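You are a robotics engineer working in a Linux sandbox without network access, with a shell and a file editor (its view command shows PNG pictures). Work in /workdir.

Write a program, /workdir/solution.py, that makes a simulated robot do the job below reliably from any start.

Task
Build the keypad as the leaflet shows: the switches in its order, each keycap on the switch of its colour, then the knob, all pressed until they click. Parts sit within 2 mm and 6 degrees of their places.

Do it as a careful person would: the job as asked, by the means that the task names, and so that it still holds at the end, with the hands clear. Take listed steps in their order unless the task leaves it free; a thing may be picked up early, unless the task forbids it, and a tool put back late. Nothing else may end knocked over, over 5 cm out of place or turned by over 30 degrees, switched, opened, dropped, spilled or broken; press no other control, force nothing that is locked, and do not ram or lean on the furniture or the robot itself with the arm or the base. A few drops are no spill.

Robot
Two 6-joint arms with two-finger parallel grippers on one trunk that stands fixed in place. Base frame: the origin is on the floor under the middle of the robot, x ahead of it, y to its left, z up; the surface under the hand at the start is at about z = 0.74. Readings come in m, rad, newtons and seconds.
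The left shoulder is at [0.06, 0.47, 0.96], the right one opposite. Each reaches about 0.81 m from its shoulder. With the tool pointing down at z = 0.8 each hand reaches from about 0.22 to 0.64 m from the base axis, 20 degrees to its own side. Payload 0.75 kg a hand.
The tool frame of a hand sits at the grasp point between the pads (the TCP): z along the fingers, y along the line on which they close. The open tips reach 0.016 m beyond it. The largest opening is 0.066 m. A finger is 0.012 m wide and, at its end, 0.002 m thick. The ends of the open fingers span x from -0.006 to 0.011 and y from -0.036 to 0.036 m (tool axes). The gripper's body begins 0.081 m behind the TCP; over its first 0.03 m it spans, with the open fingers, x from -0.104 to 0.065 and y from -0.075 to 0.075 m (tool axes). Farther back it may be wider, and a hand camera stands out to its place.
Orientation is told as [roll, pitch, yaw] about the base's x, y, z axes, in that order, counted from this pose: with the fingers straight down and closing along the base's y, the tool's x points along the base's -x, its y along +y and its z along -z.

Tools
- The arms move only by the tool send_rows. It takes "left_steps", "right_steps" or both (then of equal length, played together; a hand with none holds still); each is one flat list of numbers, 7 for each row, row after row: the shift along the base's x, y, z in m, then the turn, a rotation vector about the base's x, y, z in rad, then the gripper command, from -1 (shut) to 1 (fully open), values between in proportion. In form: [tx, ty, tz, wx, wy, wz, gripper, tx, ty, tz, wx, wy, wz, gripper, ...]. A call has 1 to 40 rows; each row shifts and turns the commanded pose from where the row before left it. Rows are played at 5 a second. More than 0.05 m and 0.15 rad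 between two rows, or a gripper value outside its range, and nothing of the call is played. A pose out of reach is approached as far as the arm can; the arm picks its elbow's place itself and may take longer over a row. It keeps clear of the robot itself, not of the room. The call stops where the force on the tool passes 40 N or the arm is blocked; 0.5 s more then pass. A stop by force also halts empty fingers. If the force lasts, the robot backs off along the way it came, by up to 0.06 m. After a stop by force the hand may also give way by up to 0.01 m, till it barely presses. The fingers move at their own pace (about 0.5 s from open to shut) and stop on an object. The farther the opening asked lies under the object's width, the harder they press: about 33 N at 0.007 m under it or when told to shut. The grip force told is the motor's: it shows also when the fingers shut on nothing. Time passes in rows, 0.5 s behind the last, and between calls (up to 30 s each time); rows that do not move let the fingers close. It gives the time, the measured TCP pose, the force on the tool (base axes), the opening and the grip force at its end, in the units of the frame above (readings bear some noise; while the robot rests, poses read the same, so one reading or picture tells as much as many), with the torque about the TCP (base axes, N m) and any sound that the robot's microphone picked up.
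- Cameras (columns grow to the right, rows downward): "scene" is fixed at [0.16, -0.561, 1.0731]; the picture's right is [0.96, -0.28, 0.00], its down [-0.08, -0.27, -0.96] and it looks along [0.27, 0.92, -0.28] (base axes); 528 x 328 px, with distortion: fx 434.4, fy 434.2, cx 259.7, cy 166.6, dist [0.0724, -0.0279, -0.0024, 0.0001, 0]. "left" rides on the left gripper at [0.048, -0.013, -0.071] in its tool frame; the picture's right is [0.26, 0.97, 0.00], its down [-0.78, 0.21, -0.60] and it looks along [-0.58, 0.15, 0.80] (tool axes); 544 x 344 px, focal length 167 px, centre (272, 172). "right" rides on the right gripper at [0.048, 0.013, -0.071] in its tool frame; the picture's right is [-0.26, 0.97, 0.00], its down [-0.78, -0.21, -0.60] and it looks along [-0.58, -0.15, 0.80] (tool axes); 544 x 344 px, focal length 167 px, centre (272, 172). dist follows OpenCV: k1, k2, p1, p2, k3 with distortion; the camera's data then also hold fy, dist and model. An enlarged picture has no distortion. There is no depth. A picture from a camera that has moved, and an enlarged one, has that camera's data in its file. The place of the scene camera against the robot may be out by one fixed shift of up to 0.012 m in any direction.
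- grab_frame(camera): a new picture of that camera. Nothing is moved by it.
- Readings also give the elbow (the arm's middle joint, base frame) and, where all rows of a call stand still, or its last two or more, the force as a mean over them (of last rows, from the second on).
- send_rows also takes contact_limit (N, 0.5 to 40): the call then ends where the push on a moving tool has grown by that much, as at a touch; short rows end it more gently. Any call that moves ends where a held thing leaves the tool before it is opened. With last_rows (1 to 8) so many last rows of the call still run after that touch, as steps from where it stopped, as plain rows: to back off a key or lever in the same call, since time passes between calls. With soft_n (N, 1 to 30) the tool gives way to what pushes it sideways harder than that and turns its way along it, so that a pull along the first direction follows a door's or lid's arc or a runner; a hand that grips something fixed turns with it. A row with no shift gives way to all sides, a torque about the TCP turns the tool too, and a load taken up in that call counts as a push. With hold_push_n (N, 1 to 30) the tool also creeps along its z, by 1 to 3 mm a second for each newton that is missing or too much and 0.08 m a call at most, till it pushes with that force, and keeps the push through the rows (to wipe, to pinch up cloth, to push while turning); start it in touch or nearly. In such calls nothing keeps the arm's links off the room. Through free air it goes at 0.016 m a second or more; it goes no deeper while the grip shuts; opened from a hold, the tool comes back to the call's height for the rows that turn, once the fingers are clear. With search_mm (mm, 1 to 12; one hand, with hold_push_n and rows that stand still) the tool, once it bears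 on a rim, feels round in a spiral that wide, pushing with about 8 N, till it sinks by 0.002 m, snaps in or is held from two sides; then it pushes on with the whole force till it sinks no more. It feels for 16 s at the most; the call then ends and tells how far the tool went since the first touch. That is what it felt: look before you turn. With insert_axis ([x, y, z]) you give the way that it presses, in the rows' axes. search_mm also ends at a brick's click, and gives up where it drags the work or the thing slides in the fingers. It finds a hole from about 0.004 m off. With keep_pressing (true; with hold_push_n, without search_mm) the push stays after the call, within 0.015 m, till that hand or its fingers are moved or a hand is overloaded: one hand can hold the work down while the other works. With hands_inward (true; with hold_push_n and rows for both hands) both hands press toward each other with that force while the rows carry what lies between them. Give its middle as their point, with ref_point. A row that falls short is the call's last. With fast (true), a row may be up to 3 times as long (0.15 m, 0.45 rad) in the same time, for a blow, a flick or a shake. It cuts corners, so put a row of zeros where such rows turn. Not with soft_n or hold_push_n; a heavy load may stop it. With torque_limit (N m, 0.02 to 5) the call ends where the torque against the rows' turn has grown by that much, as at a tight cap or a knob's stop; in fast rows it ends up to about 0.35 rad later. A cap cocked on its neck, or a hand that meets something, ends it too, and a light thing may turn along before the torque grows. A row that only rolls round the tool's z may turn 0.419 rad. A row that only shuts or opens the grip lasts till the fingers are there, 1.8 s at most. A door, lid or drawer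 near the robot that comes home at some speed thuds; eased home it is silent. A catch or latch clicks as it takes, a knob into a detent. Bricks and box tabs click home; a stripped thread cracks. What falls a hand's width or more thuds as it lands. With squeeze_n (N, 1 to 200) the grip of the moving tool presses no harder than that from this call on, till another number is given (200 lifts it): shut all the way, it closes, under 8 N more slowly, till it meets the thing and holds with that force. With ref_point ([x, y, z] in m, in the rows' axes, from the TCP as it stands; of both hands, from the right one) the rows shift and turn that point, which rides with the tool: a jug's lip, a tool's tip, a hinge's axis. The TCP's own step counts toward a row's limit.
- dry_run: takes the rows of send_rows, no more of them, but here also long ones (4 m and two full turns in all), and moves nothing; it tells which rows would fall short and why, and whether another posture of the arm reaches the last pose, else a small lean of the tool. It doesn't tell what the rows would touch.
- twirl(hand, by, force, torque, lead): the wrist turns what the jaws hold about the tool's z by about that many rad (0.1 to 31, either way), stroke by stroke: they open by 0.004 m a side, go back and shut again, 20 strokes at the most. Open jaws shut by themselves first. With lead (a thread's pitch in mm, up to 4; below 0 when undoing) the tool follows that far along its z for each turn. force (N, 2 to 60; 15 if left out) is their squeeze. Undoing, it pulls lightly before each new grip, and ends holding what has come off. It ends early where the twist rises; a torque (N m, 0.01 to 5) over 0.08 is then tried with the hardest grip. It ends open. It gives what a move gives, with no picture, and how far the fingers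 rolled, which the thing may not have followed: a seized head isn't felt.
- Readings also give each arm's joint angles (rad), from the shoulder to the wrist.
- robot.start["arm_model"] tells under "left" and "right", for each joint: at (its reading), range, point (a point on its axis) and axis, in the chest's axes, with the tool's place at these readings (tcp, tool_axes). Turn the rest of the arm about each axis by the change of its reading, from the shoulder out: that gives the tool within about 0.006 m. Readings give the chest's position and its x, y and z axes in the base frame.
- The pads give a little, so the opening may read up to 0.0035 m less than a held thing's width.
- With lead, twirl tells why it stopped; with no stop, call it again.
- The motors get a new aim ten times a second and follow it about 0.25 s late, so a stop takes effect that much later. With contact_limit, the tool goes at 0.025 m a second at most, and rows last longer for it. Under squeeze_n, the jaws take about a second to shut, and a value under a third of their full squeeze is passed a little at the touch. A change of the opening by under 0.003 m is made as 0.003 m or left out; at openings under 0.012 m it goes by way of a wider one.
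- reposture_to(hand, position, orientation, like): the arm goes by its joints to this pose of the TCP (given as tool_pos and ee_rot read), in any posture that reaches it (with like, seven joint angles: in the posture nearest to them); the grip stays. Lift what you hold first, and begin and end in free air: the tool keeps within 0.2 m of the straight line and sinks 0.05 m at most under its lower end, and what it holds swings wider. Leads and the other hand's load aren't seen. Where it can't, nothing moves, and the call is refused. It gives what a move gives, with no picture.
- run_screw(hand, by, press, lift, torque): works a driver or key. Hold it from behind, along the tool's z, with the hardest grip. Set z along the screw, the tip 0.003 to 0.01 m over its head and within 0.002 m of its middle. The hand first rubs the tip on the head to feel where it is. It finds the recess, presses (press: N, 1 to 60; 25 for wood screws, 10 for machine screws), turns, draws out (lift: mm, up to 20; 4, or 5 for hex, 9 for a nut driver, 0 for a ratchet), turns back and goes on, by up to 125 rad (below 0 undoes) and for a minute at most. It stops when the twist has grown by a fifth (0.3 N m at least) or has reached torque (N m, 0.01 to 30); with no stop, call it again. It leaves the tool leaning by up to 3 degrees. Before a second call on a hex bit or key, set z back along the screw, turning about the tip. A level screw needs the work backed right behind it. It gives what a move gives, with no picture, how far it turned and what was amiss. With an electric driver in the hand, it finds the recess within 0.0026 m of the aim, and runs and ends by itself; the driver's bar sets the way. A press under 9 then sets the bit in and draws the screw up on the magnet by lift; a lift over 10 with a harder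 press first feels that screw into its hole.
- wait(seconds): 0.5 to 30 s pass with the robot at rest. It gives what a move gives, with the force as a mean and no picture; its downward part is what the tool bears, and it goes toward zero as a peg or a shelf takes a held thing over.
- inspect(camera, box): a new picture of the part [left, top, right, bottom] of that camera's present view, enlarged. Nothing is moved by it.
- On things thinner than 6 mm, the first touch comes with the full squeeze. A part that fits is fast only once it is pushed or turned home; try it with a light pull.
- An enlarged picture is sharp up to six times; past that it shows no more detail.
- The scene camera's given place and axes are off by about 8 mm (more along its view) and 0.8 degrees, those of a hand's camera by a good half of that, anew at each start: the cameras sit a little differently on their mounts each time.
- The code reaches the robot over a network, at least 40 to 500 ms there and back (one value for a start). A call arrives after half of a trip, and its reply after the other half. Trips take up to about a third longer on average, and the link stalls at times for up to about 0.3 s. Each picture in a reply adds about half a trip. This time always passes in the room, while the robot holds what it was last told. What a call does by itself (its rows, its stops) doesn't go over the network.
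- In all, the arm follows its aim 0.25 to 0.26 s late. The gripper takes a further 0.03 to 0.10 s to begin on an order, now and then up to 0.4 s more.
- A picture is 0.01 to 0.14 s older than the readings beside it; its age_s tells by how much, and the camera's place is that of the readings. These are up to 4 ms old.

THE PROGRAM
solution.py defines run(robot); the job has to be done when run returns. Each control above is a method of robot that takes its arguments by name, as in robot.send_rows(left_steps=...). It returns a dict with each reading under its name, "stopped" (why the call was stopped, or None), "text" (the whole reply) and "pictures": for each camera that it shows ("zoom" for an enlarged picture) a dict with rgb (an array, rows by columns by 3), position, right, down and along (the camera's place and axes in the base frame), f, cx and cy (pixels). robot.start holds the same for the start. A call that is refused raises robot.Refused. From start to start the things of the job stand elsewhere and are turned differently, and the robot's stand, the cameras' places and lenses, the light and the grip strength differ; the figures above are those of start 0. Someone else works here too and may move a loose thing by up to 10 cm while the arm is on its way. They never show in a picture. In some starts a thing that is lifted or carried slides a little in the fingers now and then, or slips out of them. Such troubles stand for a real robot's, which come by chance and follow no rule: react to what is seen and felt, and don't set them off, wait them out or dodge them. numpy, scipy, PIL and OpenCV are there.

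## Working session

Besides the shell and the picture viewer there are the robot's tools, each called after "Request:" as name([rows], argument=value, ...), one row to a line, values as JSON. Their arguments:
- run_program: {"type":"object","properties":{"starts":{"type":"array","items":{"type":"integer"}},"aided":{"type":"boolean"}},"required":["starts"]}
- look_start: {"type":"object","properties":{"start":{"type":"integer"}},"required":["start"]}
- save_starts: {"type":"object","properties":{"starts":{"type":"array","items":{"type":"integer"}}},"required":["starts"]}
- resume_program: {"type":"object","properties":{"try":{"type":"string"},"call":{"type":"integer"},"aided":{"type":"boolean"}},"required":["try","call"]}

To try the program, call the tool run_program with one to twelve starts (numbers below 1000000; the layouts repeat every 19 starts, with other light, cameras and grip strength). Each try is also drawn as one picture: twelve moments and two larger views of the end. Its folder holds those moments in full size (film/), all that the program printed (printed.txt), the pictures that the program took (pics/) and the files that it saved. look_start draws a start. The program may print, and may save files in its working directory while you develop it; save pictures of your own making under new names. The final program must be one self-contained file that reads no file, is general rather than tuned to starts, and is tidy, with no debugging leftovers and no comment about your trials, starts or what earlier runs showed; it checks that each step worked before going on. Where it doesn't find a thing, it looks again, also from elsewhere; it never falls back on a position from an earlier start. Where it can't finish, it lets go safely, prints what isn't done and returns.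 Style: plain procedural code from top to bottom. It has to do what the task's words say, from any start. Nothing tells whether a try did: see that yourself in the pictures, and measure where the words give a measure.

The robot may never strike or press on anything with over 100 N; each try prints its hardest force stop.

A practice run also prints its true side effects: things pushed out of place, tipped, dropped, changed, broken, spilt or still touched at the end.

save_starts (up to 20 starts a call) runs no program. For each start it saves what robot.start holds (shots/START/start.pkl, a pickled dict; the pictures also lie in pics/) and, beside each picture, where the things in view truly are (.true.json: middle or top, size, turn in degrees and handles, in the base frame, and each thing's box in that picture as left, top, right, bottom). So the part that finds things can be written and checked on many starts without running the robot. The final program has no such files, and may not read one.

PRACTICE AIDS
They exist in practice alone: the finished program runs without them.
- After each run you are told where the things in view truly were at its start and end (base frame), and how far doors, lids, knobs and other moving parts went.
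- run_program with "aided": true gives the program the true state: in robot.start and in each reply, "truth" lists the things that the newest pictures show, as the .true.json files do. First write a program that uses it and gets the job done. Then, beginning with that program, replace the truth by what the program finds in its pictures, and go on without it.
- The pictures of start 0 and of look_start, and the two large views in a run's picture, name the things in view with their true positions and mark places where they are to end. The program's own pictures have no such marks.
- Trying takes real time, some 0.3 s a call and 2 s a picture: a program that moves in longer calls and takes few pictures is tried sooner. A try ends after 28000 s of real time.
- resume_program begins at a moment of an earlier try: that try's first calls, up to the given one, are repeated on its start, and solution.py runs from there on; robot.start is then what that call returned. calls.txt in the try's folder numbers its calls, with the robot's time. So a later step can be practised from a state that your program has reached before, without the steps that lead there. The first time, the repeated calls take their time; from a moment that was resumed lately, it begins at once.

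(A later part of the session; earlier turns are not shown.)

Request:
run_program(starts=[247,249,251,255,256,257,260,261,263,264,265,266])

```text
start 247: the program ran to its end; ended at 785 s after 500 calls; force stops 0; side effects: none; picture: runs/028_start247/film.png
truly, at the start (base frame, m): keypad case middle [0.396, 0.113, 0.756], turned -94.0 degrees; green key switch middle [0.438, 0.294, 0.748], turned -66.0 degrees; green keycap middle [0.453, 0.225, 0.746], turned -94.0 degrees; red key switch middle [0.333, 0.227, 0.748], turned 85.0 degrees; red keycap middle [0.308, 0.415, 0.746], turned -62.0 degrees; white key switch middle [0.465, 0.118, 0.748], turned 155.0 degrees; white keycap middle [0.523, 0.367, 0.746], turned -74.0 degrees; blue key switch middle [0.385, 0.219, 0.748], turned 118.0 degrees; blue keycap middle [0.335, 0.294, 0.746], turned 16.0 degrees; yellow key switch middle [0.469, -0.069, 0.748], turned -143.0 degrees; yellow keycap middle [0.285, 0.26, 0.746], turned 0.0 degrees; keypad knob middle [0.476, 0.178, 0.748], turned 121.0 degrees; keypad leaflet middle [0.711, 0.221, 0.873], turned -78.0 degrees
truly, at the end (base frame, m): keypad case middle [0.391, 0.115, 0.756], turned -93.0 degrees; green key switch middle [0.396, 0.17, 0.762], turned -93.0 degrees; green keycap middle [0.396, 0.17, 0.772], turned 176.0 degrees; red key switch middle [0.395, 0.151, 0.762], turned -3.0 degrees; red keycap middle [0.395, 0.151, 0.772], turned -94.0 degrees; white key switch middle [0.394, 0.132, 0.762], turned 87.0 degrees; white keycap middle [0.394, 0.132, 0.772], turned -4.0 degrees; blue key switch middle [0.393, 0.113, 0.762], turned 87.0 degrees; blue keycap middle [0.393, 0.113, 0.772], turned -3.0 degrees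; yellow key switch middle [0.392, 0.094, 0.762], turned 177.0 degrees; yellow keycap middle [0.392, 0.094, 0.772], turned -93.0 degrees; keypad knob middle [0.39, 0.059, 0.769], turned 117.0 degrees; speaker volume knob middle [0.625, -0.445, 0.91], turned to 0.0 degrees (shut 0.0, open 270.0)
truly, parts that move: speaker volume knob turns from 0 (shut) to 270 (open) degrees: 0 at the start, 0 to 0 on the way, 0 at the end
The keypad is built.

start 249: the program ran to its end; ended at 1043 s after 759 calls; force stops 0; side effects: none; picture: runs/028_start249/film.png
truly, at the start (base frame, m): keypad case middle [0.545, 0.136, 0.756], turned -94.0 degrees; green key switch middle [0.654, 0.187, 0.748], turned -97.0 degrees; green keycap middle [0.454, 0.09, 0.746], turned 120.0 degrees; red key switch middle [0.398, 0.046, 0.748], turned -35.0 degrees; red keycap middle [0.513, 0.25, 0.746], turned -10.0 degrees; white key switch middle [0.554, -0.105, 0.748], turned -66.0 degrees; white keycap middle [0.655, 0.262, 0.746], turned -2.0 degrees; blue key switch middle [0.439, -0.017, 0.748], turned -29.0 degrees; blue keycap middle [0.494, 0.341, 0.746], turned 59.0 degrees; yellow key switch middle [0.365, -0.096, 0.748], turned -5.0 degrees; yellow keycap middle [0.58, -0.009, 0.746], turned 76.0 degrees; keypad knob middle [0.411, 0.305, 0.748], turned 140.0 degrees
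truly, at the end (base frame, m): keypad case middle [0.506, 0.147, 0.756], turned -97.0 degrees; green key switch middle [0.515, 0.202, 0.762], turned -7.0 degrees; green keycap middle [0.515, 0.202, 0.772], turned 173.0 degrees; red key switch middle [0.513, 0.183, 0.762], turned 83.0 degrees; red keycap middle [0.513, 0.183, 0.772], turned -7.0 degrees; white key switch middle [0.51, 0.164, 0.762], turned 83.0 degrees; white keycap middle [0.51, 0.164, 0.772], turned -99.0 degrees; blue key switch middle [0.508, 0.145, 0.762], turned -98.0 degrees; blue keycap middle [0.508, 0.145, 0.772], turned -7.0 degrees; yellow key switch middle [0.506, 0.126, 0.762], turned 173.0 degrees; yellow keycap middle [0.506, 0.126, 0.772], turned -97.0 degrees; keypad knob middle [0.502, 0.092, 0.769], turned -16.0 degrees
The keypad is built.

start 251: the program ran to its end; ended at 619 s after 552 calls; force stops 0; side effects: none; picture: runs/028_start251/film.png
truly, at the start (base frame, m): keypad case middle [0.237, 0.037, 0.756], turned 87.0 degrees; green key switch middle [0.23, -0.077, 0.748], turned -166.0 degrees; green keycap middle [0.449, 0.266, 0.746], turned 75.0 degrees; red key switch middle [0.398, 0.185, 0.748], turned -36.0 degrees; red keycap middle [0.318, 0.156, 0.746], turned -53.0 degrees; white key switch middle [0.336, 0.053, 0.748], turned -85.0 degrees; white keycap middle [0.288, 0.369, 0.746], turned 161.0 degrees; blue key switch middle [0.332, 0.214, 0.748], turned 105.0 degrees; blue keycap middle [0.264, 0.313, 0.746], turned -103.0 degrees; yellow key switch middle [0.456, 0.093, 0.748], turned 72.0 degrees; yellow keycap middle [0.348, 0.108, 0.746], turned -47.0 degrees; keypad knob middle [0.32, 0.012, 0.748], turned 66.0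 degrees; keypad leaflet middle [0.622, 0.106, 0.873], turned -102.0 degrees
truly, at the end (base frame, m): keypad case middle [0.276, 0.038, 0.756], turned 86.0 degrees; green keycap middle [0.27, -0.017, 0.772], turned 87.0 degrees; red key switch middle [0.271, 0.002, 0.762], turned -94.0 degrees; red keycap middle [0.271, 0.002, 0.772], turned -94.0 degrees; white key switch middle [0.273, 0.021, 0.762], turned -94.0 degrees; white keycap middle [0.273, 0.021, 0.772], turned 176.0 degrees; blue key switch middle [0.274, 0.04, 0.762], turned 86.0 degrees; blue keycap middle [0.274, 0.04, 0.772], turned 176.0 degrees; yellow key switch middle [0.275, 0.059, 0.762], turned 176.0 degrees; yellow keycap middle [0.275, 0.059, 0.772], turned -93.0 degrees; keypad knob middle [0.278, 0.094, 0.769], turned 61.0 degrees; speaker volume knob middle [0.525, -0.495, 0.91], turned to 0.0 degrees (shut 0.0, open 270.0); black speaker middle [0.522, -0.545, 0.825], turned -93.0 degrees
truly, parts that move: speaker volume knob turns from 0 (shut) to 270 (open) degrees: 0 at the start, 0 to 0 on the way, 0 at the end
The keypad is built.

start 255: the program ran to its end; ended at 931 s after 700 calls; force stops 0; side effects: none; picture: runs/028_start255/film.png
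truly, at the start (base frame, m): keypad case middle [0.338, 0.14, 0.756], turned 163.0 degrees; green key switch middle [0.424, -0.047, 0.748], turned 71.0 degrees; green keycap middle [0.313, 0.361, 0.746], turned -75.0 degrees; red key switch middle [0.552, 0.072, 0.748], turned -33.0 degrees; red keycap middle [0.462, 0.101, 0.746], turned -62.0 degrees; white key switch middle [0.373, 0.298, 0.748], turned 102.0 degrees; white keycap middle [0.299, 0.054, 0.746], turned -71.0 degrees; blue key switch middle [0.396, 0.06, 0.748], turned 54.0 degrees; blue keycap middle [0.466, 0.165, 0.746], turned -71.0 degrees; yellow key switch middle [0.473, -0.114, 0.748], turned -82.0 degrees; yellow keycap middle [0.349, 0.066, 0.746], turned -105.0 degrees; keypad knob middle [0.28, 0.238, 0.748], turned 38.0 degrees; keypad leaflet middle [0.711, 0.13, 0.873], turned -99.0 degrees
truly, at the end (base frame, m): keypad case middle [0.337, 0.14, 0.756], turned 163.0 degrees; green key switch middle [0.389, 0.121, 0.762], turned 73.0 degrees; green keycap middle [0.389, 0.121, 0.772], turned -107.0 degrees; red key switch middle [0.371, 0.127, 0.762], turned 72.0 degrees; red keycap middle [0.371, 0.127, 0.772], turned -17.0 degrees; white key switch middle [0.353, 0.133, 0.762], turned 72.0 degrees; white keycap middle [0.353, 0.133, 0.772], turned -17.0 degrees; blue key switch middle [0.334, 0.138, 0.762], turned 73.0 degrees; blue keycap middle [0.334, 0.138, 0.772], turned -17.0 degrees; yellow key switch middle [0.316, 0.144, 0.762], turned -17.0 degrees; yellow keycap middle [0.316, 0.144, 0.772], turned -108.0 degrees; keypad knob middle [0.283, 0.154, 0.769], turned 26.0 degrees; speaker volume knob middle [0.625, -0.495, 0.91], turned to 0.0 degrees (shut 0.0,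 open 270.0)
truly, parts that move: speaker volume knob turns from 0 (shut) to 270 (open) degrees: 0 at the start, 0 to 0 on the way, 0 at the end
The keypad is built.

start 256: the program ran to its end; ended at 919 s after 553 calls; force stops 0; side effects: none; picture: runs/028_start256/film.png
truly, at the start (base frame, m): keypad case middle [0.455, 0.181, 0.756], turned -175.0 degrees; green key switch middle [0.526, 0.018, 0.748], turned 88.0 degrees; green keycap middle [0.408, -0.009, 0.746], turned -136.0 degrees; red key switch middle [0.415, -0.102, 0.748], turned 157.0 degrees; red keycap middle [0.437, 0.06, 0.746], turned -150.0 degrees; white key switch middle [0.331, -0.052, 0.748], turned -33.0 degrees; white keycap middle [0.306, 0.308, 0.746], turned 123.0 degrees; blue key switch middle [0.383, 0.258, 0.748], turned -145.0 degrees; blue keycap middle [0.341, 0.141, 0.746], turned -66.0 degrees; yellow key switch middle [0.372, 0.039, 0.748], turned 157.0 degrees; yellow keycap middle [0.523, 0.273, 0.746], turned -76.0 degrees; keypad knob middle [0.344, 0.353, 0.748], turned -40.0 degrees; keypad leaflet middle [0.701, 0.194, 0.873], turned -96.0 degrees
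truly, at the end (base frame, m): keypad case middle [0.451, 0.18, 0.756], turned -175.0 degrees; green key switch middle [0.506, 0.182, 0.762], turned 5.0 degrees; green keycap middle [0.506, 0.182, 0.772], turned -85.0 degrees; red keycap middle [0.487, 0.181, 0.772], turned 95.0 degrees; white keycap middle [0.468, 0.179, 0.772], turned -175.0 degrees; blue key switch middle [0.449, 0.178, 0.762], turned -85.0 degrees; blue keycap middle [0.449, 0.178, 0.772], turned 5.0 degrees; yellow key switch middle [0.43, 0.176, 0.762], turned -175.0 degrees; yellow keycap middle [0.43, 0.176, 0.772], turned -85.0 degrees; keypad knob middle [0.396, 0.173, 0.769], turned -68.0 degrees; speaker volume knob middle [0.625, -0.495, 0.91], turned to 0.0 degrees (shut 0.0, open 270.0)
truly, parts that move: speaker volume knob turns from 0 (shut) to 270 (open) degrees: 0 at the start, 0 to 0 on the way, 0 at the end
The keypad is built.

start 257: the program ran to its end; ended at 975 s after 631 calls; force stops 0; side effects: none; picture: runs/028_start257/film.png
truly, at the start (base frame, m): keypad case middle [0.503, 0.22, 0.756], turned 117.0 degrees; green key switch middle [0.417, 0.05, 0.748], turned 100.0 degrees; green keycap middle [0.375, 0.167, 0.746], turned -108.0 degrees; red key switch middle [0.319, -0.068, 0.748], turned -25.0 degrees; red keycap middle [0.395, 0.245, 0.746], turned -93.0 degrees; white key switch middle [0.378, 0.048, 0.748], turned 118.0 degrees; white keycap middle [0.309, 0.028, 0.746], turned -54.0 degrees; blue key switch middle [0.352, -0.029, 0.748], turned 45.0 degrees; blue keycap middle [0.56, 0.379, 0.746], turned -156.0 degrees; yellow key switch middle [0.529, -0.032, 0.748], turned -141.0 degrees; yellow keycap middle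 [0.602, 0.178, 0.746], turned -71.0 degrees; keypad knob middle [0.313, 0.24, 0.748], turned 117.0 degrees
truly, at the end (base frame, m): keypad case middle [0.504, 0.219, 0.756], turned 118.0 degrees; green key switch middle [0.528, 0.17, 0.762], turned 117.0 degrees; green keycap middle [0.528, 0.17, 0.772], turned -152.0 degrees; red key switch middle [0.519, 0.187, 0.762], turned 27.0 degrees; red keycap middle [0.519, 0.187, 0.772], turned -152.0 degrees; white key switch middle [0.51, 0.204, 0.762], turned 118.0 degrees; white keycap middle [0.51, 0.204, 0.772], turned -62.0 degrees; blue key switch middle [0.502, 0.22, 0.762], turned -152.0 degrees; blue keycap middle [0.502, 0.22, 0.772], turned -152.0 degrees; yellow key switch middle [0.493, 0.237, 0.762], turned 118.0 degrees; yellow keycap middle [0.493, 0.237, 0.772], turned 28.0 degrees; keypad knob middle [0.476, 0.268, 0.769], turned 121.0 degrees
truly, parts that move: speaker volume knob turns from 0 (shut) to 270 (open) degrees: 0 at the start, 0 to 0 on the way, 0 at the end
The keypad is built.

start 260: the program ran to its end; ended at 742 s after 598 calls; force stops 0; side effects: none; picture: runs/028_start260/film.png
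truly, at the start (base frame, m): keypad case middle [0.402, -0.124, 0.756], turned 28.0 degrees; green key switch middle [0.326, -0.261, 0.748], turned -65.0 degrees; green keycap middle [0.316, -0.023, 0.746], turned -103.0 degrees; red key switch middle [0.425, -0.209, 0.748], turned -169.0 degrees; red keycap middle [0.384, 0.018, 0.746], turned -12.0 degrees; white key switch middle [0.507, -0.01, 0.748], turned 51.0 degrees; white keycap middle [0.242, -0.065, 0.746], turned 139.0 degrees; blue key switch middle [0.212, -0.274, 0.748], turned -153.0 degrees; blue keycap middle [0.255, -0.167, 0.746], turned -95.0 degrees; yellow key switch middle [0.287, -0.325, 0.748], turned -47.0 degrees; yellow keycap middle [0.548, -0.193, 0.746], turned 136.0 degrees; keypad knob middle [0.303, -0.078, 0.748], turned -7.0 degrees; keypad leaflet middle [0.601, -0.354, 0.873], turned -139.0 degrees
truly, at the end (base frame, m): keypad case middle [0.402, -0.123, 0.756], turned 28.0 degrees; green key switch middle [0.353, -0.148, 0.762], turned -61.0 degrees; green keycap middle [0.353, -0.148, 0.772], turned -151.0 degrees; red keycap middle [0.37, -0.139, 0.772], turned -62.0 degrees; white key switch middle [0.386, -0.129, 0.762], turned 29.0 degrees; white keycap middle [0.386, -0.129, 0.772], turned -152.0 degrees; blue keycap middle [0.403, -0.12, 0.772], turned -62.0 degrees; yellow key switch middle [0.42, -0.111, 0.762], turned -62.0 degrees; yellow keycap middle [0.42, -0.111, 0.772], turned -152.0 degrees; keypad knob middle [0.451, -0.095, 0.769], turned -37.0 degrees; keypad leaflet middle [0.601, -0.354, 0.873], turned -139.0 degrees
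The keypad is built.

start 261: the program ran to its end; ended at 710 s after 643 calls; force stops 0; side effects: none; picture: runs/028_start261/film.png
truly, at the start (base frame, m): keypad case middle [0.421, 0.156, 0.756], turned 118.0 degrees; green key switch middle [0.348, 0.017, 0.748], turned 16.0 degrees; green keycap middle [0.442, 0.362, 0.746], turned 180.0 degrees; red key switch middle [0.285, 0.166, 0.748], turned -111.0 degrees; red keycap middle [0.3, 0.34, 0.746], turned -23.0 degrees; white key switch middle [0.332, 0.129, 0.748], turned 80.0 degrees; white keycap middle [0.325, 0.187, 0.746], turned -84.0 degrees; blue key switch middle [0.264, 0.282, 0.748], turned -128.0 degrees; blue keycap middle [0.238, 0.377, 0.746], turned -28.0 degrees; yellow key switch middle [0.319, -0.044, 0.748], turned 100.0 degrees; yellow keycap middle [0.396, 0.286, 0.746], turned -106.0 degrees; keypad knob middle [0.352, 0.323, 0.748], turned -123.0 degrees; keypad leaflet middle [0.597, 0.245, 0.873], turned -91.0 degrees
truly, at the end (base frame, m): keypad case middle [0.419, 0.158, 0.756], turned 117.0 degrees; green key switch middle [0.442, 0.108, 0.762], turned 27.0 degrees; green keycap middle [0.442, 0.108, 0.772], turned -152.0 degrees; red keycap middle [0.433, 0.125, 0.772], turned -63.0 degrees; white key switch middle [0.425, 0.142, 0.762], turned 27.0 degrees; white keycap middle [0.425, 0.142, 0.772], turned -62.0 degrees; blue keycap middle [0.416, 0.159, 0.772], turned -63.0 degrees; yellow key switch middle [0.407, 0.176, 0.762], turned 117.0 degrees; yellow keycap middle [0.407, 0.176, 0.772], turned -153.0 degrees; keypad knob middle [0.392, 0.207, 0.769], turned -133.0 degrees; speaker volume knob middle [0.575, -0.445, 0.91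], turned to 0.0 degrees (shut 0.0, open 270.0); keypad leaflet middle [0.597, 0.245, 0.873], turned -91.0 degrees; black speaker middle [0.572, -0.495, 0.825], turned -93.0 degrees
truly, parts that move: speaker volume knob turns from 0 (shut) to 270 (open) degrees: 0 at the start, 0 to 0 on the way, 0 at the end
The keypad is built.

start 263: the program ran to its end; ended at 646 s after 520 calls; force stops 0; side effects: none; picture: runs/028_start263/film.png
truly, at the start (base frame, m): keypad case middle [0.452, 0.076, 0.756], turned -178.0 degrees; green key switch middle [0.36, -0.009, 0.748], turned 126.0 degrees; green keycap middle [0.53, 0.279, 0.746], turned -76.0 degrees; red key switch middle [0.41, -0.02, 0.748], turned 52.0 degrees; red keycap middle [0.343, 0.093, 0.746], turned -134.0 degrees; white key switch middle [0.416, 0.155, 0.748], turned 42.0 degrees; white keycap middle [0.409, 0.378, 0.746], turned -119.0 degrees; blue key switch middle [0.366, 0.273, 0.748], turned 32.0 degrees; blue keycap middle [0.502, 0.146, 0.746], turned -83.0 degrees; yellow key switch middle [0.273, 0.278, 0.748], turned 60.0 degrees; yellow keycap middle [0.359, 0.177, 0.746], turned -180.0 degrees; keypad knob middle [0.379, 0.223, 0.748], turned 168.0 degrees; keypad leaflet middle [0.689, 0.221, 0.873], turned -95.0 degrees
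truly, at the end (base frame, m): keypad case middle [0.448, 0.08, 0.756], turned -178.0 degrees; green keycap middle [0.503, 0.08, 0.772], turned -88.0 degrees; red key switch middle [0.484, 0.079, 0.762], turned -178.0 degrees; red keycap middle [0.484, 0.079, 0.772], turned 92.0 degrees; white key switch middle [0.465, 0.079, 0.762], turned -88.0 degrees; white keycap middle [0.465, 0.079, 0.772], turned -88.0 degrees; blue key switch middle [0.446, 0.078, 0.762], turned 92.0 degrees; blue keycap middle [0.446, 0.078, 0.772], turned -87.0 degrees; yellow key switch middle [0.427, 0.077, 0.762], turned 92.0 degrees; yellow keycap middle [0.427, 0.077, 0.772], turned 92.0 degrees; keypad knob middle [0.392, 0.076, 0.769], turned 145.0 degrees; speaker volume knob middle [0.625, -0.445, 0.91], turned to 0.0 degrees (shut 0.0, open 270.0)
truly, parts that move: speaker volume knob turns from 0 (shut) to 270 (open) degrees: 0 at the start, 0 to 0 on the way, 0 at the end
The keypad is built.

start 264: the program ran to its end; ended at 793 s after 612 calls; force stops 0; side effects: none; picture: runs/028_start264/film.png
truly, at the start (base frame, m): keypad case middle [0.432, -0.124, 0.756], turned -122.0 degrees; green key switch middle [0.487, 0.044, 0.748], turned -120.0 degrees; green keycap middle [0.473, -0.245, 0.746], turned -96.0 degrees; red key switch middle [0.607, -0.182, 0.748], turned -146.0 degrees; red keycap middle [0.272, -0.166, 0.746], turned 26.0 degrees; white key switch middle [0.364, -0.22, 0.748], turned 13.0 degrees; white keycap middle [0.348, -0.011, 0.746], turned 104.0 degrees; blue key switch middle [0.297, -0.134, 0.748], turned -169.0 degrees; blue keycap middle [0.503, -0.212, 0.746], turned 131.0 degrees; yellow key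 switch middle [0.412, 0.034, 0.748], turned 9.0 degrees; yellow keycap middle [0.488, -0.014, 0.746], turned 48.0 degrees; keypad knob middle [0.586, -0.016, 0.748], turned -120.0 degrees; keypad leaflet middle [0.683, -0.294, 0.873], turned -132.0 degrees
truly, at the end (base frame, m): keypad case middle [0.43, -0.126, 0.756], turned -122.0 degrees; green key switch middle [0.461, -0.08, 0.762], turned -122.0 degrees; green keycap middle [0.461, -0.08, 0.772], turned -122.0 degrees; red keycap middle [0.451, -0.097, 0.772], turned 58.0 degrees; white key switch middle [0.441, -0.113, 0.762], turned 58.0 degrees; white keycap middle [0.441, -0.113, 0.772], turned 148.0 degrees; blue key switch middle [0.431, -0.129, 0.762], turned -122.0 degrees; blue keycap middle [0.431, -0.129, 0.772], turned -32.0 degrees; yellow key switch middle [0.421, -0.145, 0.762], turned -122.0 degrees; yellow keycap middle [0.421, -0.145, 0.772], turned 58.0 degrees; keypad knob middle [0.402, -0.174, 0.769], turned -70.0 degrees
The keypad is built.

start 265: the program ran to its end; ended at 648 s after 506 calls; force stops 0; side effects: none; picture: runs/028_start265/film.png
truly, at the start (base frame, m): keypad case middle [0.481, 0.105, 0.756], turned -179.0 degrees; green key switch middle [0.442, 0.175, 0.748], turned 104.0 degrees; green keycap middle [0.555, 0.237, 0.746], turned -25.0 degrees; red key switch middle [0.377, 0.008, 0.748], turned 44.0 degrees; red keycap middle [0.421, 0.376, 0.746], turned -161.0 degrees; white key switch middle [0.342, -0.049, 0.748], turned 90.0 degrees; white keycap middle [0.479, 0.21, 0.746], turned 99.0 degrees; blue key switch middle [0.444, 0.298, 0.748], turned 130.0 degrees; blue keycap middle [0.38, 0.317, 0.746], turned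 110.0 degrees; yellow key switch middle [0.515, 0.166, 0.748], turned -157.0 degrees; yellow keycap middle [0.416, -0.029, 0.746], turned -100.0 degrees; keypad knob middle [0.371, 0.099, 0.748], turned -64.0 degrees; keypad leaflet middle [0.754, 0.166, 0.873], turned -84.0 degrees
truly, at the end (base frame, m): keypad case middle [0.479, 0.103, 0.756], turned -180.0 degrees; green key switch middle [0.534, 0.102, 0.762], turned 1.0 degrees; green keycap middle [0.534, 0.102, 0.772], turned 1.0 degrees; red key switch middle [0.515, 0.101, 0.762], turned -89.0 degrees; red keycap middle [0.515, 0.101, 0.772], turned 92.0 degrees; white keycap middle [0.496, 0.101, 0.772], turned 90.0 degrees; blue key switch middle [0.477, 0.101, 0.762], turned 180.0 degrees; blue keycap middle [0.477, 0.101, 0.772], turned 0.0 degrees; yellow key switch middle [0.458, 0.101, 0.762], turned -90.0 degrees; yellow keycap middle [0.458, 0.101, 0.772], turned 2.0 degrees; keypad knob middle [0.423, 0.101, 0.769], turned -45.0 degrees
truly, parts that move: speaker volume knob turns from 0 (shut) to 270 (open) degrees: 0 at the start, 0 to 0 on the way, 0 at the end
The keypad is built.

start 266: the program ran to its end; ended at 716 s after 581 calls; force stops 1, the hardest at 40 N; side effects: none; picture: runs/028_start266/film.png
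truly, at the start (base frame, m): keypad case middle [0.396, 0.113, 0.756], turned -94.0 degrees; green key switch middle [0.438, 0.294, 0.748], turned -66.0 degrees; green keycap middle [0.453, 0.225, 0.746], turned -94.0 degrees; red key switch middle [0.333, 0.227, 0.748], turned 85.0 degrees; red keycap middle [0.308, 0.415, 0.746], turned -62.0 degrees; white key switch middle [0.465, 0.118, 0.748], turned 155.0 degrees; white keycap middle [0.523, 0.367, 0.746], turned -74.0 degrees; blue key switch middle [0.385, 0.219, 0.748], turned 118.0 degrees; blue keycap middle [0.335, 0.294, 0.746], turned 16.0 degrees; yellow key switch middle [0.469, -0.069, 0.748], turned -143.0 degrees; yellow keycap middle [0.285, 0.26, 0.746], turned 0.0 degrees; keypad knob middle [0.476, 0.178, 0.748], turned 121.0 degrees; keypad leaflet middle [0.711, 0.221, 0.873], turned -78.0 degrees
truly, at the end (base frame, m): keypad case middle [0.393, 0.116, 0.756], turned -93.0 degrees; green key switch middle [0.398, 0.171, 0.762], turned -93.0 degrees; green keycap middle [0.398, 0.171, 0.772], turned 177.0 degrees; red key switch middle [0.397, 0.152, 0.762], turned -3.0 degrees; red keycap middle [0.397, 0.152, 0.772], turned -95.0 degrees; white key switch middle [0.396, 0.133, 0.762], turned 87.0 degrees; white keycap middle [0.396, 0.133, 0.772], turned -3.0 degrees; blue key switch middle [0.395, 0.114, 0.762], turned 87.0 degrees; blue keycap middle [0.395, 0.114, 0.772], turned -3.0 degrees; yellow key switch middle [0.394, 0.095, 0.762], turned 177.0 degrees; yellow keycap middle [0.394, 0.095, 0.772], turned -93.0 degrees; keypad knob middle [0.392, 0.06, 0.769], turned 117.0 degrees; speaker volume knob middle [0.625, -0.445, 0.91], turned to 0.0 degrees (shut 0.0, open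 270.0)
truly, parts that move: speaker volume knob turns from 0 (shut) to 270 (open) degrees: 0 at the start, 0 to 0 on the way, 0 at the end
The keypad is built.
```

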